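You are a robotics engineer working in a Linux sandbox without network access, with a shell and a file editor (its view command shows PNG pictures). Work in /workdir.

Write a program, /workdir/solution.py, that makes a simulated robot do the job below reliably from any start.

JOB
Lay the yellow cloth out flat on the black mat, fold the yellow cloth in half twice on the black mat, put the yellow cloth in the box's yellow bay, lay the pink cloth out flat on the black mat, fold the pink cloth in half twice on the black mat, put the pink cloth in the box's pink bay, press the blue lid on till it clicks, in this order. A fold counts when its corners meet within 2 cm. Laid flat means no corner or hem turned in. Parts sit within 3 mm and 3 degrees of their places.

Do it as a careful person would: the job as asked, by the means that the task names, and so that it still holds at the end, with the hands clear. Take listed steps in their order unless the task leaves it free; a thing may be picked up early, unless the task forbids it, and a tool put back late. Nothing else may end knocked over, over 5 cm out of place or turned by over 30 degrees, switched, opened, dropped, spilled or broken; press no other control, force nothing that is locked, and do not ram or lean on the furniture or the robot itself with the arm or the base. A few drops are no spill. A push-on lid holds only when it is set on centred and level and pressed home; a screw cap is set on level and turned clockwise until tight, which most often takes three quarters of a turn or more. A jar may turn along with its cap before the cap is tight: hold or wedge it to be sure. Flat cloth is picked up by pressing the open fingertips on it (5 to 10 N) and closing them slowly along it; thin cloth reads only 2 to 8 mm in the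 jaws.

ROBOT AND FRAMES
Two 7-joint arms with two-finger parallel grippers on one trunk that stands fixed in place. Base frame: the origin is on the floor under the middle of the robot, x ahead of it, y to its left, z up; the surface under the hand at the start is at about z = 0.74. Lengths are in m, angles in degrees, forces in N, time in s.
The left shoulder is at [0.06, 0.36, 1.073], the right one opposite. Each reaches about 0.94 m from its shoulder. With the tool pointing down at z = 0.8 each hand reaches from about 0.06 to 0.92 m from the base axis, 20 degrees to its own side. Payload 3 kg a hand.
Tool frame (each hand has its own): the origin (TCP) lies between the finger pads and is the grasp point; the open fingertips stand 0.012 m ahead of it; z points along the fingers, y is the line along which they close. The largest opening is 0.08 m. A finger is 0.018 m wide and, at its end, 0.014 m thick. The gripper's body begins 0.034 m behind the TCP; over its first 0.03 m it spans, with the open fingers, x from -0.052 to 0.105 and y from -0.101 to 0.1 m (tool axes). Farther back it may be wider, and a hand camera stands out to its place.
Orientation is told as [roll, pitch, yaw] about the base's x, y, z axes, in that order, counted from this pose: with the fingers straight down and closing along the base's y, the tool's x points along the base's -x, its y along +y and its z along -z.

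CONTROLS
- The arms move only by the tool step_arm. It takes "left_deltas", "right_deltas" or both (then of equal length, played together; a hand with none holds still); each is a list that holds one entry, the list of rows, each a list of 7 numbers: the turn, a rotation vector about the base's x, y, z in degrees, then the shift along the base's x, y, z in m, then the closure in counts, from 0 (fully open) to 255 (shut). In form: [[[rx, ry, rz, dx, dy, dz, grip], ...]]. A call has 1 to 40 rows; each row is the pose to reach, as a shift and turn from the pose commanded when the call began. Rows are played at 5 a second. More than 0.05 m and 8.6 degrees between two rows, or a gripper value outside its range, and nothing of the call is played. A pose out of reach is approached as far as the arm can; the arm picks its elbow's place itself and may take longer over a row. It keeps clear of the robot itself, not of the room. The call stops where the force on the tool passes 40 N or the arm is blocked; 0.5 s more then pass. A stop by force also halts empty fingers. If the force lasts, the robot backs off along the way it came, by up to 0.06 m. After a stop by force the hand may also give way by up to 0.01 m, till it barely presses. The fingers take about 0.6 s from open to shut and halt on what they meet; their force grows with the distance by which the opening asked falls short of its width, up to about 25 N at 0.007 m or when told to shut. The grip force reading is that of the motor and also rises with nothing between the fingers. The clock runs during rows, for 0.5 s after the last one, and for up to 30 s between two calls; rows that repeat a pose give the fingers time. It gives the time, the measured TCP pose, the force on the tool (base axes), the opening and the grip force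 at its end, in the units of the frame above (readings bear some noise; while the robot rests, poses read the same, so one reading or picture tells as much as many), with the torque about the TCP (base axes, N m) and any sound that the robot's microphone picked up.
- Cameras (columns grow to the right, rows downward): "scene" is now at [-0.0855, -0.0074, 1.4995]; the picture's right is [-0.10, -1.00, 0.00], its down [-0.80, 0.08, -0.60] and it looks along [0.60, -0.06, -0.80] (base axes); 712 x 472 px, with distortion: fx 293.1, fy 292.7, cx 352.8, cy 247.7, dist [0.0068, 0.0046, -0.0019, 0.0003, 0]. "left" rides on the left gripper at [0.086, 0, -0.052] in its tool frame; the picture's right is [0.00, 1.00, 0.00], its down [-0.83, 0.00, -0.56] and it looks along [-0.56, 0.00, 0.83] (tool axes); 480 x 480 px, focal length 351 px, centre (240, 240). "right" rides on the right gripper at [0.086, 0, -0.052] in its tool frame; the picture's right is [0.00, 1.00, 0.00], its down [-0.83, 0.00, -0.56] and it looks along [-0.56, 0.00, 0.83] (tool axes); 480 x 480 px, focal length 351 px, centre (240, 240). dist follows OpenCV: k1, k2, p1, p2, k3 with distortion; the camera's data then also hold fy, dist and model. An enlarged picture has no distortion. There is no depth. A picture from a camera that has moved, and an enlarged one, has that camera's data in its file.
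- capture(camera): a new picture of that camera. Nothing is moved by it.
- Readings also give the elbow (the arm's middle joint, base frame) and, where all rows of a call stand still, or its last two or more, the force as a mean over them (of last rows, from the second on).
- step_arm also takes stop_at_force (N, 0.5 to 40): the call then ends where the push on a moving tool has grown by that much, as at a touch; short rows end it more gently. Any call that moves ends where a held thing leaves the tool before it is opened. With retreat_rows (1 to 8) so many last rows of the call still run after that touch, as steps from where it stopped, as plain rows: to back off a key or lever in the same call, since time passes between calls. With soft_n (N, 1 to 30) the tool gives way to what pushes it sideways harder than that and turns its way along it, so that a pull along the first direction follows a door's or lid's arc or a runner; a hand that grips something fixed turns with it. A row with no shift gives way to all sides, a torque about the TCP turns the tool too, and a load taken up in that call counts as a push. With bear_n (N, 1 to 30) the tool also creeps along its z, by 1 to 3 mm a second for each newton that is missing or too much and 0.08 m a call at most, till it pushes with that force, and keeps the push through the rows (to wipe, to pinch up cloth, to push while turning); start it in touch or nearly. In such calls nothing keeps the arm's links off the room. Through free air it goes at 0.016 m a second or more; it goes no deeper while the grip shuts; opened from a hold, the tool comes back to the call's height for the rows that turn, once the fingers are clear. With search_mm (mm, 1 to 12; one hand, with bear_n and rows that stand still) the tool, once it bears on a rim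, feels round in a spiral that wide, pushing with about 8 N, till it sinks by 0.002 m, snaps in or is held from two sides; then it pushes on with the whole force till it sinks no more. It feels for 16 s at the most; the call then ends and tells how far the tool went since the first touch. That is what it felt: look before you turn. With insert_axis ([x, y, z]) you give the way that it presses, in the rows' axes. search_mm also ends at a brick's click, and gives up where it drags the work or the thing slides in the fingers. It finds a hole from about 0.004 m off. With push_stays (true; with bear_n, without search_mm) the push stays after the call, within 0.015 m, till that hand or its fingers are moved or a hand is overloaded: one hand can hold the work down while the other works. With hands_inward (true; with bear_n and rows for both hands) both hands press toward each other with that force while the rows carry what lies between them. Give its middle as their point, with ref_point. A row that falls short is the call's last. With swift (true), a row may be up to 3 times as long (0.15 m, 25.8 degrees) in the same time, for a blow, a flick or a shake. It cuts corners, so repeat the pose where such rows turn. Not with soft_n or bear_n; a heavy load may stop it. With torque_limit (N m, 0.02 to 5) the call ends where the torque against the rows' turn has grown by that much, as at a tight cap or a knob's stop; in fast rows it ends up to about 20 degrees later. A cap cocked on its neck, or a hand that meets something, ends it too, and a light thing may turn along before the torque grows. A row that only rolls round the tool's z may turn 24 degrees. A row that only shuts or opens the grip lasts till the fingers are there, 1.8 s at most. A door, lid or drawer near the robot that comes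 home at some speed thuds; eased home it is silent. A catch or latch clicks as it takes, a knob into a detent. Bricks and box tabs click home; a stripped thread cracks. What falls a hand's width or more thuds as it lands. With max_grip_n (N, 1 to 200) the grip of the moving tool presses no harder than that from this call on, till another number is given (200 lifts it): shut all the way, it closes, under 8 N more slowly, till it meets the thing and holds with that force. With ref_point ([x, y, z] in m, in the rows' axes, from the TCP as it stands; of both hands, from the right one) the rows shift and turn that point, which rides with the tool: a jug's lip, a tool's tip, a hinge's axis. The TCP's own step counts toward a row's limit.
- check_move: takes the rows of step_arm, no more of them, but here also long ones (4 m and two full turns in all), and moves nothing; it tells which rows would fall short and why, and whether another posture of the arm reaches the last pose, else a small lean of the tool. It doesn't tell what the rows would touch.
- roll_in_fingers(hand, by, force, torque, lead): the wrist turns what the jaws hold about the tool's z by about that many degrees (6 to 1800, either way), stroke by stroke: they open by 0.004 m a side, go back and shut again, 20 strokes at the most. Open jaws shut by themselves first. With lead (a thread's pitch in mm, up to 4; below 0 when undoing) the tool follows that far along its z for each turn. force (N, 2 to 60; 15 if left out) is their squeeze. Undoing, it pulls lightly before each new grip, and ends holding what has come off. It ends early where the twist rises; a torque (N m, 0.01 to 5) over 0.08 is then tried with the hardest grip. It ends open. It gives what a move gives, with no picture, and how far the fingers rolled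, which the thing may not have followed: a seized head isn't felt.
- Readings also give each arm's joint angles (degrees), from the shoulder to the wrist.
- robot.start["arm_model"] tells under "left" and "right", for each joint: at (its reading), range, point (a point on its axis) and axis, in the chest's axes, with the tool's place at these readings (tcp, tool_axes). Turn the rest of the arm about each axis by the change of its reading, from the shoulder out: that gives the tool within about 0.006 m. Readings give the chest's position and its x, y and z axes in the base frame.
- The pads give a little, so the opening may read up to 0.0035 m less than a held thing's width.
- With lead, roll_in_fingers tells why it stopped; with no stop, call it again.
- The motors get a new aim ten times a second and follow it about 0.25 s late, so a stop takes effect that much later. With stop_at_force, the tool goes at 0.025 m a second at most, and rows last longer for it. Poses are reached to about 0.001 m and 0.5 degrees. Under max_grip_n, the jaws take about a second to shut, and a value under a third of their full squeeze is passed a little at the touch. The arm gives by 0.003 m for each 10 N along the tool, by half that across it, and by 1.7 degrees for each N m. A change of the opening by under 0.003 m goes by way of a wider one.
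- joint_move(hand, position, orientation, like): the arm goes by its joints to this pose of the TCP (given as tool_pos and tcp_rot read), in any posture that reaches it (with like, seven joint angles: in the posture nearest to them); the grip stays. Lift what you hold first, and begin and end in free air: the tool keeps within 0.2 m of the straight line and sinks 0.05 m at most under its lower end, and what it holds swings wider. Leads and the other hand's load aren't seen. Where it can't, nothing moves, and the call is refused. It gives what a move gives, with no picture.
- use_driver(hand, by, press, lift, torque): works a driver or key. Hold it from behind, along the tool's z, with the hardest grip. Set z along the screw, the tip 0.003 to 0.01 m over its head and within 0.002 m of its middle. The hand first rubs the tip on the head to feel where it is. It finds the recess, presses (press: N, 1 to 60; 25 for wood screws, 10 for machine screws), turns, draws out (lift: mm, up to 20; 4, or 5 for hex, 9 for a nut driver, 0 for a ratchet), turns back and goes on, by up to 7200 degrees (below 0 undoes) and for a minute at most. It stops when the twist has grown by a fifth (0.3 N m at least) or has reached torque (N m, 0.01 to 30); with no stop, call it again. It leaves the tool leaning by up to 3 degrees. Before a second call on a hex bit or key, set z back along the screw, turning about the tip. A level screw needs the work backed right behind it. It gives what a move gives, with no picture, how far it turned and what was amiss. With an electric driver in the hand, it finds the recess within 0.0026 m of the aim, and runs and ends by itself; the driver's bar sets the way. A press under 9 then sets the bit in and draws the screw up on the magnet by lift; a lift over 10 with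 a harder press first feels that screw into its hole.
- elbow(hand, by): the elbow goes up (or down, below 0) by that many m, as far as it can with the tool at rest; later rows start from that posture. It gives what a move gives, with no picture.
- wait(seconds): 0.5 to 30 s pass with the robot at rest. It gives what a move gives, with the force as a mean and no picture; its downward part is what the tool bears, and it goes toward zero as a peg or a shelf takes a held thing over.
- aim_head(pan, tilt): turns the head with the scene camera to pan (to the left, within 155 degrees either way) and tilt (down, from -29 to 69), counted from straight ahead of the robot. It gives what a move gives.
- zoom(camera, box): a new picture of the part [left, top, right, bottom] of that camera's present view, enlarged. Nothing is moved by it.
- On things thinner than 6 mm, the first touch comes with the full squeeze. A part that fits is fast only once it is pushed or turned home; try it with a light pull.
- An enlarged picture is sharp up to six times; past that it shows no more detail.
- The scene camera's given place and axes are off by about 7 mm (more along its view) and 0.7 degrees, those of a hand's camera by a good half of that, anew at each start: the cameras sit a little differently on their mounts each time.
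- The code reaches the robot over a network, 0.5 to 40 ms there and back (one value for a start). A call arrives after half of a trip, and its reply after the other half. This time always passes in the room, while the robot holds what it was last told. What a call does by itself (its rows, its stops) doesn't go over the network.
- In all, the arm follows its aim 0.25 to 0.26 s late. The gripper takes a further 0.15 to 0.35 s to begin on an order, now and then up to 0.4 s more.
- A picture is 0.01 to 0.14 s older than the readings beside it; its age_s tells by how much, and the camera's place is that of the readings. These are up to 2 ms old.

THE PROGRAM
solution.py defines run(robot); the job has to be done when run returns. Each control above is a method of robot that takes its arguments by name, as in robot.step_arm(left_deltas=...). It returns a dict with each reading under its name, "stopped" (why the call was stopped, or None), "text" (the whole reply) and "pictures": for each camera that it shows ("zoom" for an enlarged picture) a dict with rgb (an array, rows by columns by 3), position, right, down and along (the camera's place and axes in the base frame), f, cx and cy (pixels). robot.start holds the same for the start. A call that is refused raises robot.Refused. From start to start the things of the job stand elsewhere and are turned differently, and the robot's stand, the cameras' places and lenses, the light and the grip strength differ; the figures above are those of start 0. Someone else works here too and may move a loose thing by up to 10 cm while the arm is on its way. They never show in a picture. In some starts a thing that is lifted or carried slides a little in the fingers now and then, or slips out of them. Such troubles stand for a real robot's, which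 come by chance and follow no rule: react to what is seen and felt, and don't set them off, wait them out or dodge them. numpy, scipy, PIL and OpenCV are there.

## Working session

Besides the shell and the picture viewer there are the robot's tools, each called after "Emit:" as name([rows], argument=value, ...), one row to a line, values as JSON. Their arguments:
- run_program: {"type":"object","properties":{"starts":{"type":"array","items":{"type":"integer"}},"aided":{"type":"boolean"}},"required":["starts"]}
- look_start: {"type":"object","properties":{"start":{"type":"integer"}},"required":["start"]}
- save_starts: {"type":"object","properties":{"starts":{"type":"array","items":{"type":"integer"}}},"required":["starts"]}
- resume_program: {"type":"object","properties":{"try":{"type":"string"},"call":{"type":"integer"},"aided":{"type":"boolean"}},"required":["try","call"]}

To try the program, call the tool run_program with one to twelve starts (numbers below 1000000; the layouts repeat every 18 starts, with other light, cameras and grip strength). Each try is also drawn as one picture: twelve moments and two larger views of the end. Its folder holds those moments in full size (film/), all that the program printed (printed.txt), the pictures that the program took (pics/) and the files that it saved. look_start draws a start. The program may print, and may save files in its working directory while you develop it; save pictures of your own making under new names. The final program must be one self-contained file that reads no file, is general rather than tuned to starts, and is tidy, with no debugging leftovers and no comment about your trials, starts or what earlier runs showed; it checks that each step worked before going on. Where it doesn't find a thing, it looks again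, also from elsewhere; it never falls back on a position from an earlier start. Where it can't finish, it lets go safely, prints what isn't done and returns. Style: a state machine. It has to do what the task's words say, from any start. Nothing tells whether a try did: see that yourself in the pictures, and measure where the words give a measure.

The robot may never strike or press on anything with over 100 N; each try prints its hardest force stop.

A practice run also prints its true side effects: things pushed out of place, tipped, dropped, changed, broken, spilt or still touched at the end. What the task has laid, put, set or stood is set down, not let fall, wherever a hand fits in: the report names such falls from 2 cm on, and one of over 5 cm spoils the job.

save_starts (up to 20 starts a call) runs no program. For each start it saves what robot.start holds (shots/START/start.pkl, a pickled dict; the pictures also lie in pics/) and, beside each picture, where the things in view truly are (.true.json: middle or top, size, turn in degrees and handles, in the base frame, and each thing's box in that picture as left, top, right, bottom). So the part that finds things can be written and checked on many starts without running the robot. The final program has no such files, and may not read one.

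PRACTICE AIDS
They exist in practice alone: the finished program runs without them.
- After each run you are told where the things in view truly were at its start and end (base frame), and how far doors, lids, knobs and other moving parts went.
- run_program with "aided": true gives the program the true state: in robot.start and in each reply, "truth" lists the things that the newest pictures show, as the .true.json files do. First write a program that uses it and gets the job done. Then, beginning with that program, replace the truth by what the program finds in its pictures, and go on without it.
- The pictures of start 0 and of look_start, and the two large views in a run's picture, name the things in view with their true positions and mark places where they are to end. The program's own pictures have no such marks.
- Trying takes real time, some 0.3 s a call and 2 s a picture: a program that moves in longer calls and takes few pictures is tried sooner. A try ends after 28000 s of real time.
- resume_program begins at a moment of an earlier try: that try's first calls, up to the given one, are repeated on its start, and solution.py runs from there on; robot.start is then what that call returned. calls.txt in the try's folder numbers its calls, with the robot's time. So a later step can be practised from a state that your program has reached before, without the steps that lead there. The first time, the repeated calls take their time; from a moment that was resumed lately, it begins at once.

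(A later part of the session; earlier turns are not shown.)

```bash
cd /workdir/dev; ls; wc -l p*.py x*.py e2*.py; cat mk.sh; cat p1_core.py
```

```text
e20.py
e21.py
e22.py
e23.py
e24.py
lib.py
load.py
log.sh
m.png
m0.png
m1.png
m2.png
mk.sh
mont.py
old
p0_dev.py
p1_core.py
p2_cloth.py
p4_plan.py
p5_hands.py
p9_draw.py
t7.py
t8.py
x1.py
xt.py
   29 p0_dev.py
  475 p1_core.py
  246 p2_cloth.py
  225 p4_plan.py
  211 p5_hands.py
   22 p9_draw.py
  115 x1.py
   15 xt.py
    8 e20.py
   38 e21.py
   23 e22.py
   18 e23.py
   25 e24.py
 1450 total
#!/bin/bash
cd /workdir/dev
cat $(ls p[1-7]_*.py) p0_dev.py p9_draw.py > lib.py
if [ -n "$1" ]; then cat lib.py "$@" > ../solution.py; else cat lib.py p8_run.py > ../solution.py; fi
echo '
_run = run
def run(robot):
    try: _run(robot)
    finally: print(" " * 2500 + ".")' >> ../solution.py
python3 -m py_compile ../solution.py
"""Flatten, fold and box two cloths with a two-armed robot, then press the lid on."""
import copy
import functools
import itertools
import math

import cv2
import numpy as np
from scipy import ndimage, optimize
from scipy.spatial.transform import Rotation

HANDS = ("left", "right")
SIDE = {"left": 1.0, "right": -1.0}
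SHOULDER = {"left": np.array([0.06, 0.36, 1.073]), "right": np.array([0.06, -0.36, 1.073])}
TOOL_DOWN = np.diag([-1.0, 1.0, -1.0])
CAMERA_PLACE = np.array([0.086, 0.0, -0.052])
CAMERA_LEAN = math.atan2(0.56, 0.83)
TIP = 0.012
OPEN = 0.08
TABLE_Z = 0.74
MAT_Z = 0.742
MAT_SIZE = 0.33
CLOTH_SIZE = 0.258
BOX_SIZE = (0.35, 0.176)
RIM_Z = 0.78
FLOOR_Z = 0.744


# ---------------------------------------------------------------- geometry

def unit(v):
    v = np.asarray(v, float)
    return v / max(np.linalg.norm(v), 1e-12)


def dist(a, b):
    return float(np.linalg.norm(np.asarray(a, float) - np.asarray(b, float)))


def perp(v):
    return np.array([-v[1], v[0]])


def cross(a, b):
    return a[..., 0] * b[..., 1] - a[..., 1] * b[..., 0]


def heading(v):
    return math.degrees(math.atan2(v[1], v[0]))


def direction(degrees):
    return np.array([math.cos(math.radians(degrees)), math.sin(math.radians(degrees))])


def wrap(angle, period=360.0, about=0.0):
    """The angle, shifted by whole periods to lie nearest to `about`."""
    return (angle - about + period / 2) % period - period / 2 + about


def pose(xy, z, yaw=0.0, pitch=0.0, roll=0.0):
    """A tool pose as x, y, z, roll, pitch, yaw."""
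    return np.array([xy[0], xy[1], z, roll, pitch, yaw], float)


def tool_axes(p):
    return Rotation.from_euler("xyz", p[3:], degrees=True).as_matrix() @ TOOL_DOWN


def aimed(eye, target, yaw=0.0):
    """The tool pose that puts the hand camera at `eye`, looking at `target`."""
    d = Rotation.from_euler("z", -yaw, degrees=True).apply(unit(np.subtract(target, eye)))
    roll = math.asin(np.clip(d[1] / math.cos(CAMERA_LEAN), -1, 1))
    pitch = math.atan2(math.tan(CAMERA_LEAN), math.cos(roll)) - math.atan2(d[0], -d[2])
    p = pose(eye, eye[2], yaw, math.degrees(pitch), math.degrees(roll))
    p[:3] -= tool_axes(p) @ CAMERA_PLACE
    return p


def stretch_of_arm(hand, p):
    """Distance from the shoulder to the wrist at a tool pose; the arm is straight at 0.719 m."""
    z = tool_axes(p)[:, 2]
    flange = p[:3] - 0.207 * z
    back = SHOULDER[hand] - flange
    return dist(flange + 0.088 * unit(back - z * (back @ z)), SHOULDER[hand])


# ---------------------------------------------------------------- arms

class Mishap(Exception):
    """A step did not go as planned."""


class Arms:
    """Both arms, driven through absolute tool poses."""

    def __init__(self, robot):
        self.robot = robot
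        self.reply = robot.start
        self.aim = {h: np.zeros(6) for h in HANDS}
        self.gap = {}
        for h in HANDS:
            self.aim[h] = self.measured(h)
            self.gap[h] = OPEN if self.width(h) > 0.07 else 0.0

    def measured(self, hand):
        p = np.array([*self.reply[hand + "_tool_pos"], *self.reply[hand + "_tcp_rot"]], float)
        p[5] = wrap(p[5], about=self.aim[hand][5])
        return p

    def force(self, hand):
        return np.array(self.reply[hand + "_contact_force"], float)

    def width(self, hand):
        return self.reply[hand + "_grip_width"]

    def _deltas(self, hand, poses, gaps):
        start = self.aim[hand]
        undo = tool_axes(start).T
        rows = []
        for p, gap in zip(poses, gaps):
            turn = Rotation.from_matrix(tool_axes(p) @ undo).as_rotvec(degrees=True)
            closure = int(round(255 * (1 - np.clip(gap / OPEN, 0, 1))))
            rows.append([*map(float, turn), *map(float, p[:3] - start[:3]), closure])
        return [rows]

    def play(self, rows, gaps=None, **options):
        """Play equally long lists of poses; False if the robot stopped short."""
        count = len(next(iter(rows.values())))
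        gaps = {h: (gaps or {}).get(h, [self.gap[h]] * count) for h in rows}
        first = 0
        while first < count:
            last = first + 1
            while (last < min(count, first + 40)
                   and all(abs(rows[h][last][5] - self.aim[h][5]) < 160 for h in rows)):
                last += 1
            deltas = {h + "_deltas": self._deltas(h, rows[h][first:last], gaps[h][first:last]) for h in rows}
            self.reply = self.robot.step_arm(**deltas, **options)
            stopped = bool(self.reply["stopped"])
            trace("step", self, options)  # DEV
            for h in rows:
                self.aim[h] = np.array(rows[h][last - 1], float)
                self.gap[h] = gaps[h][last - 1]
                found = self.measured(h)
                astray = dist(found[:3], self.aim[h][:3]) > 0.012 or np.abs(found - self.aim[h])[3:].max() > 4
                if stopped or astray or "bear_n" in options or "out of reach" in self.reply["text"]:
                    stopped |= astray and "out of reach" in self.reply["text"]
                    self.aim[h] = found
            if stopped:
                return False
            first = last
        return True

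    def rows_through(self, ways, step, turn):
        """Rows that lead the hands, in step with each other, through their way points."""
        rows = {h: [] for h in ways}
        at = {h: self.aim[h] for h in ways}
        for goals in zip(*ways.values()):
            goals = dict(zip(ways, goals))
            count = max(max(dist(goals[h][:3], at[h][:3]) / step, dist(goals[h][3:], at[h][3:]) / turn)
                        for h in ways)
            count = max(1, math.ceil(count))
            for h in ways:
                rows[h] += [at[h] + (goals[h] - at[h]) * (i + 1) / count for i in range(count)]
            at = goals
        return rows

    def move(self, ways, step=0.045, turn=8.0, rest=0, **options):
        ways = {h: np.atleast_2d(w) for h, w in ways.items()}
        rows = self.rows_through(ways, step, turn)
        return self.play({h: r + [r[-1]] * rest for h, r in rows.items()}, **options)

    def go(self, ways, **options):
        """A move that has to reach its end."""
        if not self.move(ways, **options):
            raise Mishap(self.reply["stopped"] or "a pose was out of reach")

    def travel(self, ways, rest=0):
        """A quick move through free air."""
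        self.go(ways, step=0.085, turn=16.0, rest=rest, swift=True)

    def shifted(self, hand, dx=0.0, dy=0.0, dz=0.0):
        return self.aim[hand] + [dx, dy, dz, 0, 0, 0]

    def set_gap(self, gaps, **options):
        return self.play({h: [self.aim[h]] for h in gaps}, {h: [g] for h, g in gaps.items()}, **options)


# ---------------------------------------------------------------- cameras

class View:
    """A picture together with its camera, corrected by the mount's calibrated error."""

    def __init__(self, camera, picture, error):
        self.camera = camera
        self.rgb = np.ascontiguousarray(picture["rgb"], np.uint8)
        self.focal = np.array([picture["f"], picture.get("fy", picture["f"])], float)
        self.centre = np.array([picture["cx"], picture["cy"]], float) - 0.5
        self.lens = np.array(picture.get("dist", np.zeros(5)), float)
        self.given_eye = np.array(picture["position"], float)
        self.given_axes = np.column_stack([picture["right"], picture["down"], picture["along"]])
        self.correct(error)

    def correct(self, error):
        self.eye = self.given_eye + self.given_axes @ error[:3]
        self.axes = self.given_axes @ Rotation.from_rotvec(error[3:]).as_matrix()

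    def pixels(self, points):
        local = (np.asarray(points, float) - self.eye) @ self.axes
        depth = np.maximum(local[..., 2], 1e-6)
        x, y = local[..., 0] / depth, local[..., 1] / depth
        if self.lens.any():
            k1, k2, p1, p2, k3 = self.lens
            r2 = np.minimum(x * x + y * y, 4.0)
            k = 1 + r2 * (k1 + r2 * (k2 + r2 * k3))
            x, y = (x * k + 2 * p1 * x * y + p2 * (r2 + 2 * x * x),
                    y * k + p1 * (r2 + 2 * y * y) + 2 * p2 * x * y)
        return np.stack([x, y], -1) * self.focal + self.centre

    def on_plane(self, pixels, z):
        """Where the rays through these pixels meet the level plane at height z."""
        flat = (np.asarray(pixels, float).reshape(-1, 2) - self.centre) / self.focal
        if self.lens.any():
            flat = cv2.undistortPoints(flat[:, None], np.eye(3), self.lens)[:, 0]
        rays = np.column_stack([flat, np.ones(len(flat))]) @ self.axes.T
        return self.eye[:2] + rays[:, :2] * ((z - self.eye[2]) / rays[:, 2:])

    def sample(self, xy, z):
        """The colours seen at an array of points on the level plane at height z."""
        points = np.concatenate([xy, np.broadcast_to(z, xy.shape[:-1])[..., None]], -1)
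        where = self.pixels(points).astype(np.float32)
        return cv2.remap(self.rgb, where[..., 0], where[..., 1], cv2.INTER_LINEAR)

    def from_above(self, grid, z, image=None):
        """The picture (or an image of its size) redrawn on a map of the level plane at height z."""
        image = self.rgb if image is None else image
        if self.lens.any():
            where = self.pixels(with_height(grid.points, z)).astype(np.float32)
            return cv2.remap(image, where[..., 0], where[..., 1], cv2.INTER_LINEAR)
        to_world = np.column_stack([[0, -grid.cell, 0], [-grid.cell, 0, 0], [*grid.origin, z] - self.eye])
        lens = np.array([[self.focal[0], 0, self.centre[0]], [0, self.focal[1], self.centre[1]], [0, 0, 1]])
        return cv2.warpPerspective(image, lens @ self.axes.T @ to_world, (grid.size, grid.size),
                                   flags=cv2.INTER_LINEAR | cv2.WARP_INVERSE_MAP)

    def raised(self, xy, z_from, z_to):
        """Points seen on one level plane, moved along their rays to another."""
        return self.eye[:2] + (xy - self.eye[:2]) * (self.eye[2] - z_to) / (self.eye[2] - z_from)


class Grid:
    """A square map of the table: rows run toward the robot, columns to its right."""

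    def __init__(self, centre, half, cell):
        self.cell = cell
        self.size = int(round(2 * half / cell))
        self.origin = np.asarray(centre[:2], float) + (self.size - 1) * cell / 2

    def points(self):
        return self.xy(np.stack(np.meshgrid(np.arange(self.size), np.arange(self.size)), -1))

    def cells(self, mask):
        return self.xy(np.argwhere(mask)[:, ::-1])

    def xy(self, pixels):
        return self.origin - np.asarray(pixels, float)[..., ::-1] * self.cell

    def pixels(self, xy):
        return ((self.origin - np.asarray(xy, float)) / self.cell)[..., ::-1]

    def read(self, image, xy):
        at = np.clip(np.round(self.pixels(xy)).astype(int), 0, self.size - 1)
        return image[at[..., 1], at[..., 0]]

    def fill(self, polygon):
        image = np.zeros((self.size, self.size), np.uint8)
        cv2.fillPoly(image, [np.round(self.pixels(polygon) * 8).astype(np.int32)], 1, shift=3)
        return image > 0


class Eyes:
    """The three cameras and what is known of their mounting errors."""

    def __init__(self, robot):
        self.robot = robot
        self.error = {camera: np.zeros(6) for camera in ("scene", *HANDS)}

    def capture(self, camera):
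        picture = self.robot.capture(camera=camera)["pictures"][camera]
        return View(camera, picture, self.error[camera])

    def zoom(self, camera, box):
        picture = self.robot.zoom(camera=camera, box=[float(b) for b in box])["pictures"]["zoom"]
        return View(camera, picture, self.error[camera])

    def zoom_on(self, whole, points):
        """An enlarged picture of the part of the view `whole` that holds these points."""
        height, width = whole.rgb.shape[:2]
        pixels = whole.pixels(points)
        low, high = pixels.min(0), pixels.max(0)
        scale = float(np.clip(max((high - low) / [width, height]), 1 / 6, 1.0))
        size = np.array([width, height]) * scale
        corner = np.clip((low + high - size) / 2, 0, [width, height] - size)
        return self.zoom(whole.camera, [*corner, *(corner + size)])

    def sharpen(self, whole, mask, factor=3):
        """A hand camera's view at a finer scale, pieced together from enlargements of the masked part."""
        fine = copy.copy(whole)
        fine.rgb = cv2.resize(whole.rgb, None, fx=factor, fy=factor, interpolation=cv2.INTER_CUBIC)
        fine.focal, fine.centre = whole.focal * factor, (whole.centre + 0.5) * factor - 0.5
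        size = len(mask) // factor
        wanted = cv2.dilate(mask.astype(np.uint8), disc(4)) > 0
        starts = []
        for used in (np.flatnonzero(wanted.any(0)), np.flatnonzero(wanted.any(1))):
            low, span = used[0], used[-1] + 1 - used[0]
            count = math.ceil(span / size)
            row = low + (span - count * size) // 2 + size * np.arange(count)
            starts.append(np.clip(row, 0, len(mask) - size))
        for left, top in itertools.product(*starts):
            if mask[top:top + size, left:left + size].any():
                tile = self.zoom(whole.camera, [left, top, left + size, top + size])
                target = fine.rgb[top * factor:(top + size) * factor, left * factor:(left + size) * factor]
                piece = cv2.resize(tile.rgb, target.shape[1::-1]).astype(np.float32)
                target[:] = np.clip(piece * (target.mean((0, 1)) / piece.mean((0, 1))), 0, 255)
        return fine


class Rectangle:
    """A level rectangle: its middle, the heading of its first axis and its two side lengths."""

    def __init__(self, centre, yaw, size):
        self.centre = np.array(centre, float)
        self.yaw = float(yaw)
        self.size = np.array(size, float)

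    @property
    def axes(self):
        return np.array([direction(self.yaw), direction(self.yaw + 90)])

    def at(self, local):
        return self.centre + np.asarray(local, float) @ self.axes

    def local(self, xy):
        return (np.asarray(xy, float) - self.centre) @ self.axes.T

    def corners(self, grow=0.0):
        return self.at(np.array([[1, 1], [-1, 1], [-1, -1], [1, -1]]) * (self.size / 2 + grow))

    def outside(self, xy):
        """How far points lie outside (below 0: inside) the rectangle."""
        return (np.abs(self.local(xy)) - self.size / 2).max(-1)

    @staticmethod
    def around(points, yaw_near=0.0):
        """The smallest rectangle round the points, its first axis within 45 degrees of yaw_near."""
        angle = cv2.minAreaRect((np.asarray(points) * 1000).astype(np.float32))[2]
        box = Rectangle((0, 0), wrap(angle, 90, yaw_near), (0, 0))
        local = box.local(points)
        low, high = local.min(0), local.max(0)
        return Rectangle(box.at((low + high) / 2), box.yaw, high - low)


def with_height(xy, z):
    xy = np.asarray(xy, float)
    return np.concatenate([xy, np.full(xy.shape[:-1] + (1,), z)], -1)


def disc(radius):
    return cv2.getStructuringElement(cv2.MORPH_ELLIPSE, (2 * radius + 1, 2 * radius + 1))


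def opened(mask, radius):
    return cv2.morphologyEx(mask.astype(np.uint8), cv2.MORPH_OPEN, disc(radius)) > 0


def closed(mask, radius):
    return cv2.morphologyEx(mask.astype(np.uint8), cv2.MORPH_CLOSE, disc(radius)) > 0


def blobs(mask, least=1):
    """The connected parts of a mask with at least so many pixels, the largest first."""
    count, labels, stats, _ = cv2.connectedComponentsWithStats(mask.astype(np.uint8))
    order = sorted(range(1, count), key=lambda i: -stats[i, cv2.CC_STAT_AREA])
    return [labels == i for i in order if stats[i, cv2.CC_STAT_AREA] >= least]


def colour_mask(rgb, colour):
    hsv = cv2.cvtColor(cv2.GaussianBlur(rgb, (3, 3), 0), cv2.COLOR_RGB2HSV).astype(int)
    hue, saturation, value = hsv[..., 0] * 2, hsv[..., 1], hsv[..., 2]
    if colour == "yellow":
        return (hue > 32) & (hue < 72) & (saturation > 115) & (value > 35)
    if colour == "pink":
        return ((hue > 310) | (hue < 12)) & (saturation > 62) & (value > 45)
    return (hue > 200) & (hue < 240) & (saturation > 125) & (value > 30)


# ---------------------------------------------------------------- the mat and the calibration

def find_mat(view):
    """The dark square on the table, or None."""
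    grid = Grid((0.6, 0.0), 0.55, 0.003)
    rgb = view.from_above(grid, MAT_Z)
    value = rgb.max(2).astype(float)
    side = int(MAT_SIZE / grid.cell)
    inner = ndimage.uniform_filter(value, int(side * 0.85))
    rough = np.sqrt(np.maximum(ndimage.uniform_filter(value ** 2, int(side * 0.85)) - inner ** 2, 0))
    ring = (ndimage.uniform_filter(value, side + 16) * (side + 16) ** 2
            - ndimage.uniform_filter(value, side) * side ** 2) / ((side + 16) ** 2 - side ** 2)
    score = (ring - inner - rough) / (ring + 20)
    row, column = np.unravel_index(np.argmax(score), score.shape)
    dark = opened(closed(value < (inner[row, column] + ring[row, column]) / 2, 1), 4)
    for blob in blobs(dark, side * side // 2):
        if blob[row, column]:
            mat = Rectangle.around(grid.points[blob])
            if np.abs(mat.size - MAT_SIZE).max() < 0.03:
                return Rectangle(mat.centre, mat.yaw, (MAT_SIZE, MAT_SIZE))
    return None


def border_line_pixels(view, line, reach):
    """Pixels on the light line printed along the mat's edge, with the side that each belongs to."""
    found, sides = [], []
    offsets = np.arange(-reach, reach, 0.00025)
    along = np.linspace(-0.9, 0.9, 25) * line.size[0] / 2
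    dark = np.percentile(view.sample(Grid(line.centre, 0.14, 0.01).points, MAT_Z).min(2), 25)
    for side in range(4):
        out = direction(line.yaw + 90 * side)
        points = (line.centre + out * (line.size[0] / 2 + offsets)[None, :, None]
                  + perp(out) * along[:, None, None])
        profiles = np.mean([view.sample(points + perp(out) * s, MAT_Z).astype(float).min(2)
                            for s in (-0.002, 0.0, 0.002)], 0)
        profiles = ndimage.gaussian_filter1d(profiles, 2.0, axis=1)
        flanks = np.maximum(profiles[:, :-32], profiles[:, 32:])
        ridge = (profiles[:, 16:-16] - flanks) * (flanks < 1.3 * dark + 10)
        for profile, strength, row in zip(profiles, ridge, points):
            k = int(np.argmax(strength)) + 16
            ground = max(profile[k - 16], profile[k + 16])
            if strength.max() > 0.25 * ground + 6:
                weight = np.maximum(profile[k - 12:k + 13] - (profile[k] + ground) / 2, 0)
                found.append(weight @ row[k - 12:k + 13] / weight.sum())
                sides.append(side)
    return view.pixels(with_height(np.reshape(found, (-1, 2)), MAT_Z)), np.array(sides, int)


def calibrate(eyes, views, mat):
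    """Fit the cameras' mounting errors and the mat's place to its printed line in several views."""
    cameras = list(eyes.error)
    spread = np.concatenate([[0.007] * 3 + [0.012] * 3 if c == "scene" else [0.004] * 3 + [0.007] * 3
                             for c in cameras])

    def unpack(x):
        for view in views:
            k = 4 + 6 * cameras.index(view.camera)
            view.correct(x[k:k + 6])
        return Rectangle(x[:2], math.degrees(x[2]), (x[3], x[3]))

    def misfit(x, seen):
        line = unpack(x)
        outward = np.array([direction(line.yaw + 90 * side) for side in range(4)])
        parts = [(((view.on_plane(pixels, MAT_Z) - line.centre) * outward[sides]).sum(1) - x[3] / 2) / 0.001
                 for view, (pixels, sides) in zip(views, seen) if len(sides)]
        return np.concatenate(parts + [x[4:] / spread])

    x = np.concatenate([mat.centre, [math.radians(mat.yaw), MAT_SIZE - 0.02], *eyes.error.values()])
    for reach in (0.055, 0.010):
        line = unpack(x)
        seen = [border_line_pixels(view, line, reach) for view in views]
        if sum(len(sides) for _, sides in seen) < 40 * len(views):
            return None
        x = optimize.least_squares(misfit, x, args=(seen,), loss="soft_l1", x_scale=0.001).x
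    trace("calib", x, misfit(x, seen), [len(s) for _, s in seen])  # DEV
    line = unpack(x)
    for i, camera in enumerate(cameras):
        eyes.error[camera] = x[4 + 6 * i:10 + 6 * i]
    return Rectangle(line.centre, line.yaw, (MAT_SIZE, MAT_SIZE))
```

```bash
cd /workdir/dev; cat p2_cloth.py
```

```text
# ---------------------------------------------------------------- seeing a cloth

WEAVE_PERIOD = 0.0033
PINCH_GAP = 0.044
STRADDLE_GAP = 0.056


def cloth_mask(view, colour, cell):
    """The cloth in a picture whose pixels are `cell` wide; thin marks of its colour are left out."""
    mask = colour_mask(view.rgb, colour)
    cores = blobs(opened(mask, max(2, round(0.011 / cell))))
    if not cores:
        return None
    chroma = np.ptp(cv2.GaussianBlur(view.rgb, (3, 3), 0), axis=2)
    reach = max(2, round(0.002 / cell))
    rim = cv2.erode(mask.astype(np.uint8), disc(reach)) == 0
    mask &= ~(rim & (chroma < 0.45 * cv2.dilate(chroma, disc(reach))))
    return max(blobs(opened(mask, 1), cores[0].sum() // 2) or cores, key=lambda blob: (blob & cores[0]).sum())


def outline(mask, grid, spacing=0.001):
    """The mask's outer edge as evenly spaced points, anticlockwise seen from above."""
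    edge = max(cv2.findContours(mask.astype(np.uint8), cv2.RETR_EXTERNAL, cv2.CHAIN_APPROX_NONE)[0], key=len)
    points = ndimage.gaussian_filter1d(grid.xy(edge[:, 0]), 1.0, axis=0, mode="wrap")
    if cross(points, np.roll(points, -1, 0)).sum() < 0:
        points = points[::-1]
    points = np.vstack([points, points[:1]])
    length = np.concatenate([[0], np.cumsum(np.linalg.norm(np.diff(points, axis=0), axis=1))])
    at = np.arange(0, length[-1], spacing)
    return np.column_stack([np.interp(at, length, points[:, k]) for k in range(2)])


def inner_angles(points, arm):
    """The angle inside an anticlockwise outline at each point, between chords `arm` points long."""
    ahead, behind = np.roll(points, -arm, 0) - points, np.roll(points, arm, 0) - points
    return np.degrees(np.arctan2(cross(ahead, behind), (ahead * behind).sum(1))) % 360


def fit_line(points):
    """Middle, direction (from first to last point) and scatter of the best line through the points."""
    middle = points.mean(0)
    _, spread, axes = np.linalg.svd(points - middle, full_matrices=False)
    return middle, axes[0] * np.sign(axes[0] @ (points[-1] - points[0])), spread[1] / math.sqrt(len(points))


def weave_field(grey, core, cell):
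    """The threads' direction at every second pixel of a map, as a complex number of four times its heading."""
    mean = cv2.GaussianBlur(grey * core, (0, 0), 3) / (cv2.GaussianBlur(core, (0, 0), 3) + 1e-6)
    fine = np.clip(grey - mean, -0.06, 0.06) * core
    x = np.arange(-16, 17) * cell
    bell = np.exp(-0.5 * (x / 0.003) ** 2)
    total, moment = 1e-12, 0.0
    for angle in np.radians(np.arange(0, 180, 15)):
        down, right = (bell * np.exp(2j * np.pi * x * c / WEAVE_PERIOD) for c in (np.cos(angle), np.sin(angle)))
        rr, ii, ri, ir = (cv2.sepFilter2D(fine, -1, a, b)[::2, ::2] for a, b in (
            (right.real, down.real), (right.imag, down.imag), (right.real, down.imag), (right.imag, down.real)))
        power = cv2.GaussianBlur((rr - ii) ** 2 + (ri + ir) ** 2, (0, 0), 3) ** 2
        total, moment = total + power, moment - power * np.exp(4j * angle)
    return moment / total


class Rim:
    """The cloth's outline in one view. Hems run with the weave and stay bright; folds are shaded."""

    HEIGHT = 0.005

    def __init__(self, view, mask, grid):
        z = MAT_Z + self.HEIGHT
        self.view = view
        self.inside = view.from_above(grid, z, mask) > 127
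        self.grey = np.log(view.from_above(grid, z).astype(np.float32).sum(2) + 10)
        self.depth = cv2.distanceTransform(self.inside.astype(np.uint8), cv2.DIST_L2, 3) * grid.cell
        self.field = weave_field(self.grey, (self.depth > 0.0013).astype(np.float32), grid.cell)
        self.points = outline(self.inside, grid)
        self.sharpness = inner_angles(self.points, 5)
        tangent = np.roll(self.points, -6, 0) - np.roll(self.points, 6, 0)
        self.course = np.arctan2(tangent[:, 1], tangent[:, 0])
        inward = np.column_stack([-np.sin(self.course), np.cos(self.course)])
        at = np.clip(grid.pixels(self.points + 0.005 * inward), 0, grid.size - 1).astype(int) // 2
        self.weave = self.field[at[:, 1], at[:, 0]]
        deep, shallow = (np.mean([grid.read(self.grey, self.points + d * inward) for d in depths], 0)
                         for depths in ((0.006, 0.007, 0.008, 0.009), (0.0013, 0.0018, 0.0023)))
        self.shade = np.clip((ndimage.gaussian_filter1d(deep - shallow, 3, mode="wrap") - 0.02) / 0.08, 0, 1)

    def index_of(self, tip):
        seen = self.view.raised(tip.xy, MAT_Z + tip.height, MAT_Z + self.HEIGHT)
        return int(np.argmin(np.linalg.norm(self.points - seen, axis=1) * 12000 + self.sharpness))

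    def agreement(self, part, course):
        """1 where the weave runs along the course, -1 where it runs on the bias."""
        return float((self.weave[part] * np.exp(-4j * course)).real.mean())

    def corner_signs(self, tip):
        """Angle and bluntness of a tip, and the lesser agreement and greater shade of its two edges."""
        k = self.index_of(tip)
        arms = [(k + sense * np.arange(26)) % len(self.points) for sense in (1, -1)]
        ahead, behind = (heading(fit_line(self.points[arm[2:]])[1]) for arm in arms)
        (first, u, _), (second, v, _) = (fit_line(self.points[arm[3:13]]) for arm in arms)
        bluntness = 0.005
        if abs(cross(u, v)) > 0.2:
            meeting = first + u * cross(second - first, v) / cross(u, v)
            bluntness = min(np.linalg.norm(self.points - meeting, axis=1).min(), bluntness)
        agreement = min(self.agreement(arm[6:], math.radians(c)) for arm, c in zip(arms, (ahead, behind)))
        return (behind - ahead) % 360, bluntness, agreement, max(self.shade[arm[9:]].mean() for arm in arms)

    def edge_signs(self, a, b):
        """Length, agreement with the weave, shade and bulge of the outline from tip a anticlockwise to tip b."""
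        first, last = self.index_of(a), self.index_of(b)
        part = (first + np.arange(max((last - first) % len(self.points), 40))) % len(self.points)
        chord = unit(b.xy - a.xy)
        bulge = np.abs(cross(chord, self.points[part] - self.points[first])).max()
        length = np.linalg.norm(np.diff(self.points[np.append(part[::20], last)], axis=0), axis=1).sum()
        part = part[15:-15]
        return (length, self.agreement(part, math.radians(heading(chord))), self.agreement(part, self.course[part]),
                self.shade[part].mean(), bulge)


class Tip:
    """A point where the cloth's outline juts out: a real corner, or merely the end of a fold."""

    def __init__(self, xy, height):
        self.xy, self.height = xy, height
        self.out = None
        self.belief = 0.0


class Grip:
    """A place to pinch: the fingertips either press on the cloth or stand on both sides of it."""

    def __init__(self, xy, yaw=0.0, cost=0.0, pressed=True):
        self.xy, self.yaw, self.cost, self.pressed = xy, yaw, cost, pressed
        self.gap = PINCH_GAP if pressed else STRADDLE_GAP


class Sight:
    """A cloth as two views from different places show it."""

    def __init__(self, views, colour):
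        self.views, self.colour = views, colour
        self.masks, seen = [], []
        for view in views:
            mask = cloth_mask(view, colour, (view.eye[2] - MAT_Z) / view.focal[0])
            self.masks.append(mask.astype(np.uint8) * 255)
            seen.append(view.on_plane(np.argwhere(mask)[::50, ::-1], MAT_Z))
        low, high = np.vstack(seen).min(0), np.vstack(seen).max(0)
        self.grid = Grid((low + high) / 2, min(max(high - low) / 2, 0.35) + 0.02, 0.0005)
        self.cover = np.any([self.slice(self.grid, h) for h in (0.001, 0.004, 0.008, 0.012, 0.017, 0.023)], 0)
        self.footprint = self.slice(self.grid, 0.002)
        self.area = self.footprint.sum() * self.grid.cell ** 2
        self.cells = self.grid.cells(self.cover)[::7]
        self.centre = self.cells.mean(0)

    def slice(self, grid, height):
        """Where both views allow cloth at this height over the mat."""
        first, second = (v.from_above(grid, MAT_Z + height, m) > 127 for v, m in zip(self.views, self.masks))
        return first & second

    def locate(self, view, xy):
        """The tip that one view shows at xy, at the height where it best fits the other view."""
        heights = np.arange(0.0, 0.05, 0.0007)
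        places = [view.raised(xy, MAT_Z + Rim.HEIGHT, MAT_Z + height) for height in heights]
        misfits = []
        for place, height in zip(places, heights):
            grid = Grid(place, 0.007, 0.0005)
            first, second = (v.from_above(grid, MAT_Z + height, m) for v, m in zip(self.views, self.masks))
            misfits.append(cv2.absdiff(first, second).mean() / 255 + 0.5 * height)
        best = int(np.argmin(misfits))
        return Tip(places[best], heights[best])

    def rims(self):
        return [Rim(view, mask, self.grid) for view, mask in zip(self.views, self.masks)]

    def tips(self):
        found = []
        for rim in self.rims:
            fine = (rim.sharpness + inner_angles(rim.points, 14)) / 2
            for angles, apart in ((fine, 0.015), (inner_angles(rim.points, 30), 0.03)):
                peaks = (angles == ndimage.minimum_filter1d(angles, 21, mode="wrap")) & (angles < 150)
                found += [(apart, angles[k], rim.view, rim.points[k]) for k in np.flatnonzero(peaks)]
        tips = []
        for apart, _, view, xy in sorted(found, key=lambda f: f[:2]):
            tip = self.locate(view, xy)
            near = self.cells[np.linalg.norm(self.cells - tip.xy, axis=1) < 0.03]
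            if len(near) and all(dist(tip.xy, other.xy) > apart for other in tips):
                tip.out = unit(tip.xy - near.mean(0))
                tip.belief = corner_belief(*np.mean([rim.corner_signs(tip) for rim in self.rims], 0))
                tips.append(tip)
        return tips

    def grip_at(self, tip, yaw):
        """The best place near a tip for a hand with this yaw, or None."""
        along, across = np.meshgrid(*[np.arange(-100, 101) * 0.001] * 2)
        points = tip.xy + along[..., None] * direction(yaw) + across[..., None] * direction(yaw + 90)
        cloth = self.grid.read(self.cover, points).astype(np.float32)
        reach = np.hypot(along, across)

        def under_fingers(gap, grow):
            share = cv2.blur(cloth, (19 + 2 * grow, 15 + 2 * grow))
            return [np.roll(share, sense * round(gap * 500 + 7), 0) for sense in (1, -1)]

        support = np.minimum(*under_fingers(PINCH_GAP, 0))
        pressing = np.where(support > 0.55, reach / 0.03 + 0.4 - 1.2 * np.minimum(support, 0.75), 9.0)
        between = cv2.blur(cloth, (19, round(STRADDLE_GAP * 1000))) * STRADDLE_GAP
        free = (np.maximum(*under_fingers(STRADDLE_GAP, 2)) < 0.01) & (between > 0.009)
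        offset = np.linalg.norm(points - tip.xy + 0.02 * tip.out, axis=2)
        straddling = np.where(free, 0.6 + offset / 0.012 + abs(cross(direction(yaw), tip.out)), 9.0)
        costs = np.minimum(pressing, straddling)
        best = np.unravel_index(np.argmin(costs), costs.shape)
        if costs[best] > 1.6:
            return None
        return Grip(points[best], yaw, float(costs[best]), bool(pressing[best] <= straddling[best]))

    def rectangle(self):
        return Rectangle.around(self.edge)

    def edge(self):
        return outline(self.footprint, self.grid)

    def corners(self):
        """The tips nearest to the corners of the enclosing rectangle, anticlockwise from the far left."""
        return [min(self.tips, key=lambda tip: dist(tip.xy, c)) for c in self.rectangle.corners()]

    def edges(self):
        """Pairs of tips, anticlockwise, each with how much it looks like a whole hem."""
        for a, b in itertools.permutations(self.tips, 2):
            if 0.11 < dist(a.xy, b.xy) < 0.3:
                signs = np.mean([rim.edge_signs(a, b) for rim in self.rims], 0)
                yield hem_belief(*signs) * (0.6 + 0.4 * a.belief) * (0.6 + 0.4 * b.belief), a, b


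def corner_belief(angle, bluntness, agreement, shade):
    score = 0.5 - max(abs(angle - 90) - 8, 0) / 12 - (bluntness - 0.001) / 0.0007 + 2.5 * agreement - 2.0 * shade
    return 1 / (1 + math.exp(-score))


def hem_belief(length, along_chord, along_rim, shade, bulge):
    return float(np.interp(length, [0.10, 0.15, 0.23, 0.275, 0.32], [0.2, 0.55, 1.0, 1.0, 0.0])
                 * np.interp(0.6 * along_chord + 0.4 * along_rim, [-0.5, 0.0, 0.8], [0.0, 0.3, 1.0])
                 * (1 - 0.5 * shade) * np.interp(bulge, [0.02, 0.07], [1.0, 0.0]))
```

```bash
cd /workdir/dev; cat p4_plan.py
```

```text
# ---------------------------------------------------------------- where the hands can go

PINCH_Z = MAT_Z + TIP
FULL_STRETCH = 0.712
OWN_SIDE = 0.22
TRAIL = 0.26
SLIDE_LEAN = 15
BODY = np.array([[x, y, -0.045] for x in (-0.05, 0.0, 0.032) for y in np.linspace(-0.098, 0.098, 15)]
                + [[x, y, -0.045] for x in np.linspace(0.04, 0.105, 5) for y in (-0.018, 0.018)])


def leaned(p, toward, degrees):
    """The pose with its fingers tipped toward a level direction, about the tool point."""
    lean = Rotation.from_rotvec(np.array([toward[1], -toward[0], 0.0]) * degrees, degrees=True)
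    angles = (lean * Rotation.from_euler("xyz", p[3:], degrees=True)).as_euler("xyz", degrees=True)
    return np.array([*p[:3], angles[0], angles[1], wrap(angles[2], about=p[5])])


def trailing(xy, yaw, forward, lean):
    """A pose on the mat whose fingers trail behind the hand, so that they slide forward without digging in."""
    return leaned(pose(xy, PINCH_Z + 0.014 * math.sin(math.radians(lean)), yaw), -forward, lean)


def above(p, height):
    return p + [0, 0, height, 0, 0, 0]


def within_reach(hand, p):
    """The pose, tipped outward as far as the arm needs to get there."""
    outward = unit(p[:2] - SHOULDER[hand][:2])
    for degrees in range(0, 40, 3):
        tipped = leaned(p, outward, degrees)
        if stretch_of_arm(hand, tipped) < FULL_STRETCH - 0.015:
            break
    return tipped


def can_reach(hand, p):
    turn = SIDE[hand] * (p[5] - heading(p[:2] - SHOULDER[hand][:2]))
    return -195 < turn < 105 and 0.24 < stretch_of_arm(hand, p) < FULL_STRETCH


def placed(p, points):
    """Points given in the tool's frame, in the base frame."""
    return p[:3] + np.asarray(points) @ tool_axes(p).T


def nearest(a, b):
    return float(np.linalg.norm(a[:, None] - b[None], axis=2).min())


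def hands_clear(poses):
    """Whether the two grippers, wrists and forearms stay apart at these poses."""
    def forearm(hand):
        wrist = placed(poses[hand], [0, 0, -0.2])[:2]
        return wrist + np.linspace(0, 0.3, 12)[:, None] * unit(SHOULDER[hand][:2] - wrist)

    return (nearest(*(placed(poses[h], BODY)[:, :2] for h in HANDS)) > 0.014
            and nearest(*map(forearm, HANDS)) > 0.15)


def stages_clear(stages, count=6):
    """Whether both hands can pass from each stage (a pose for each hand) to the next."""
    return all(hands_clear({h: a[h] + (b[h] - a[h]) * share for h in HANDS})
               for a, b in zip(stages, stages[1:]) for share in np.linspace(0, 1, count + 1)[1:])


def ways_of(stages):
    return {h: [stage[h] for stage in stages] for h in stages[0]}


def parked(hand):
    return pose((0.45, SIDE[hand] * 0.48), 1.08)


def route(now, goals):
    """Stages that take the hands to their goals without their meeting."""
    def spaced(poses, gap):
        line = unit(poses["left"][:2] - poses["right"][:2])
        return {h: within_reach(h, pose(p[:2] + SIDE[h] * gap * unit(line + [0, 1]), max(p[2], 0.9), p[5]))
                for h, p in poses.items()}

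    for stages in ([], [spaced(goals, 0.06)], [spaced(now, 0.06)], [spaced(now, 0.07), spaced(goals, 0.07)]):
        if stages_clear([now, *stages, goals], 10):
            return [*stages, goals]
    return [spaced(now, 0.14), spaced(goals, 0.14), goals]


class Pair:
    """Both hands holding a cloth between them; each is turned by its own angle from facing the other."""

    def __init__(self, grips, turns=None, lean=0.0):
        line = grips["left"].xy - grips["right"].xy
        self.grips = grips
        self.centre = (grips["left"].xy + grips["right"].xy) / 2
        self.yaw = wrap(heading(line) - 90)
        self.span = float(np.linalg.norm(line))
        self.turns = turns or {h: 0.0 for h in HANDS}
        self.lean = lean

    def at(self, centre, yaw, height):
        """The hands' poses with their middle at `centre` and their fingertips so high over the mat."""
        poses = {}
        for h in HANDS:
            out = SIDE[h] * direction(yaw + 90)
            z = PINCH_Z + height + 0.009 * math.sin(math.radians(self.lean))
            p = leaned(pose(centre + out * self.span / 2, z, yaw - SIDE[h] * 90 + self.turns[h]), -out, self.lean)
            poses[h] = within_reach(h, p) if height > 0.05 else p
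        return poses

    def pinches(self):
        return self.at(self.centre, self.yaw, 0.0)

    def swing(self, centre, yaw, heights):
        """Stages that carry the cloth from where it was pinched to a new place and heading."""
        count = max(2, math.ceil(abs(yaw - self.yaw) / 20))
        return [self.at(self.centre + (centre - self.centre) * k, self.yaw + (yaw - self.yaw) * k,
                        np.interp(k, [0, 0.5], heights)) for k in np.linspace(0, 1, count + 1)]


class Table:
    """What stands on the table, and the moves that it leaves room for."""

    def __init__(self, mat, box):
        self.mat, self.box = mat, box
        self.other_cloth = np.zeros((0, 2))

    def has_room(self, hand, p, gap):
        """Whether the hand reaches this low pose and keeps off the box and the other cloth."""
        half = gap / 2 + 0.028
        fingers = placed(p, [[x, y, 0] for x in (-0.012, 0.012) for y in np.linspace(-half, half, 5)])[:, :2]
        body = placed(p, BODY + [0, 0, 0.011])
        low = body[body[:, 2] < RIM_Z + 0.005, :2]
        return (can_reach(hand, p) and self.box.outside(np.vstack([fingers, low])).min() > 0.008
                and (not len(self.other_cloth) or nearest(fingers, self.other_cloth) > 0.004))

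    def plan_trail(self, hand, yaw, out):
        """Where one hand, which holds a tip that points `out`, trails the cloth across the mat: (cost, hang, laid)."""
        options = []
        for course, shift in itertools.product((50, 230, 130, 310), (0.0, 0.025, 0.05)):
            way = direction(course)
            middle = self.mat.centre + shift * unit(SHOULDER[hand][:2] - self.mat.centre)
            last_yaw = wrap(yaw + course - heading(out), about=-SIDE[hand] * 45)
            laid = pose(middle + 0.135 * way, PINCH_Z + 0.006, last_yaw)
            hang = within_reach(hand, pose(middle - 0.225 * way, 1.09, last_yaw))
            if (self.has_room(hand, laid, OPEN / 2) and can_reach(hand, hang)
                    and all(SIDE[hand] * p[1] > -OWN_SIDE for p in (hang, laid))):
                options.append((shift * 5 + 0.3 * (course % 180 > 90) + abs(last_yaw - yaw) / 600, hang, laid))
        return min(options, key=lambda option: option[0], default=None)

    def plan_drag(self, sight, tip):
        """The hand and the grip with which to lift the cloth by a tip."""
        options = []
        for hand, swerve, flip in itertools.product(HANDS, (0, -25, 25, -50, 50), (0, 180)):
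            yaw = wrap(heading(tip.out) + flip + swerve, about=-SIDE[hand] * 45)
            grip = SIDE[hand] * tip.xy[1] > -OWN_SIDE and sight.grip_at(tip, yaw)
            if grip and self.has_room(hand, pose(grip.xy, PINCH_Z, yaw), grip.gap):
                trail = self.plan_trail(hand, yaw, tip.out)
                if trail:
                    options.append((grip.cost + trail[0] + abs(yaw) / 600, hand, grip))
        return min(options, key=lambda option: option[0])[1:] if options else None

    def landing_for(self, pair, way):
        """Where the pair ends when it trails the cloth along the mat, toward (-1) or away from (1) the robot."""
        left = max(pair.span - 0.24, 0.0) / 2
        for lead in np.arange(0.12 if pair.span < 0.25 else 0.05, 0.03, -0.015):
            end = self.mat.at([way * lead, left])
            if all(self.has_room(h, p, PINCH_GAP) for h, p in
                   pair.at(end + way * direction(self.mat.yaw) * 0.012, self.mat.yaw, 0.0).items()):
                return end
        return None

    def plan_slide(self, sight, a, b):
        """Both hands press on the corners a and b and draw the cloth along: (first poses, last poses), or None."""
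        along = unit(b.xy - a.xy)
        forward = -perp(along)
        spots = [a.xy + 0.015 * along - 0.02 * forward, b.xy - 0.015 * along - 0.02 * forward]
        course = wrap(self.mat.yaw, 90, heading(forward))
        middle = (spots[0] + spots[1]) / 2
        ahead, aside = direction(course), direction(course + 90)
        room = CLOTH_SIZE / 2 - 0.008 - (middle - self.mat.centre) @ ahead
        lengths = np.arange(np.clip(room, 0.03, 0.1), 0.015, -0.01)
        for lean, length in sorted(itertools.product((SLIDE_LEAN, 8, 0), lengths), key=lambda c: -c[0] - 400 * c[1]):
            drift = np.clip((self.mat.centre - middle) @ aside, -length / 3, length / 3)
            turn = np.clip(course - heading(forward), -length * 200, length * 200)
            reach = direction(heading(along) + turn) * (dist(*spots) / 2 + 0.003)
            ends = [middle + ahead * length + aside * drift + sense * reach for sense in (-1, 1)]
            for order in ((0, 1), (1, 0)):
                yaw = wrap(heading(spots[order[0]] - spots[order[1]]) - 90)
                first, last = ({h: trailing(places[k], yaw + turned - SIDE[h] * 90, forward, lean)
                                for h, k in zip(HANDS, order)} for places, turned in ((spots, 0), (ends, turn)))
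                if abs(yaw) < 100 and all(hands_clear(poses) and all(self.has_room(h, poses[h], 0.0) for h in HANDS)
                                          for poses in (first, last)):
                    return first, last
        return None

    def plan_spread(self, sight, a, b):
        """Both hands lift the cloth by two tips and lay it down stretched: (cost, pair, way)."""
        best = None
        for tips in (dict(zip(HANDS, (a, b))), dict(zip(HANDS, (b, a)))):
            yaw = wrap(heading(tips["left"].xy - tips["right"].xy) - 90)
            if abs(yaw) > 100:
                continue
            way = 1.0 if direction(yaw) @ (a.xy - sight.centre) > 0 else -1.0
            choices = {h: [] for h in HANDS}
            for h, turn in itertools.product(HANDS, (0, -20, 20, -40, 40, -65, 65, -90, 90)):
                grip_yaw = yaw - SIDE[h] * 90 + turn
                grip = sight.grip_at(tips[h], grip_yaw)
                if grip and self.has_room(h, pose(grip.xy, PINCH_Z, grip_yaw), grip.gap):
                    choices[h].append((grip.cost + math.sqrt(abs(turn) / 120), grip))
            for left, right in sorted(itertools.product(*choices.values()), key=lambda c: c[0][0] + c[1][0]):
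                cost = left[0] + right[0] + abs(yaw) / 100
                if best and cost >= best[0]:
                    break
                pair = Pair({"left": left[1], "right": right[1]})
                pair.turns = {h: pair.grips[h].yaw - pair.yaw + SIDE[h] * 90 for h in HANDS}
                end = self.landing_for(pair, way) if hands_clear(pair.pinches()) else None
                if end is not None:
                    hang = end - TRAIL * way * direction(self.mat.yaw)
                    stages = pair.swing(hang, self.mat.yaw, (0.1, 0.27))
                    if stages_clear(stages, 1) and all(can_reach(h, s[h]) for s in stages for h in HANDS):
                        best = (cost, pair, way)
        return best
```

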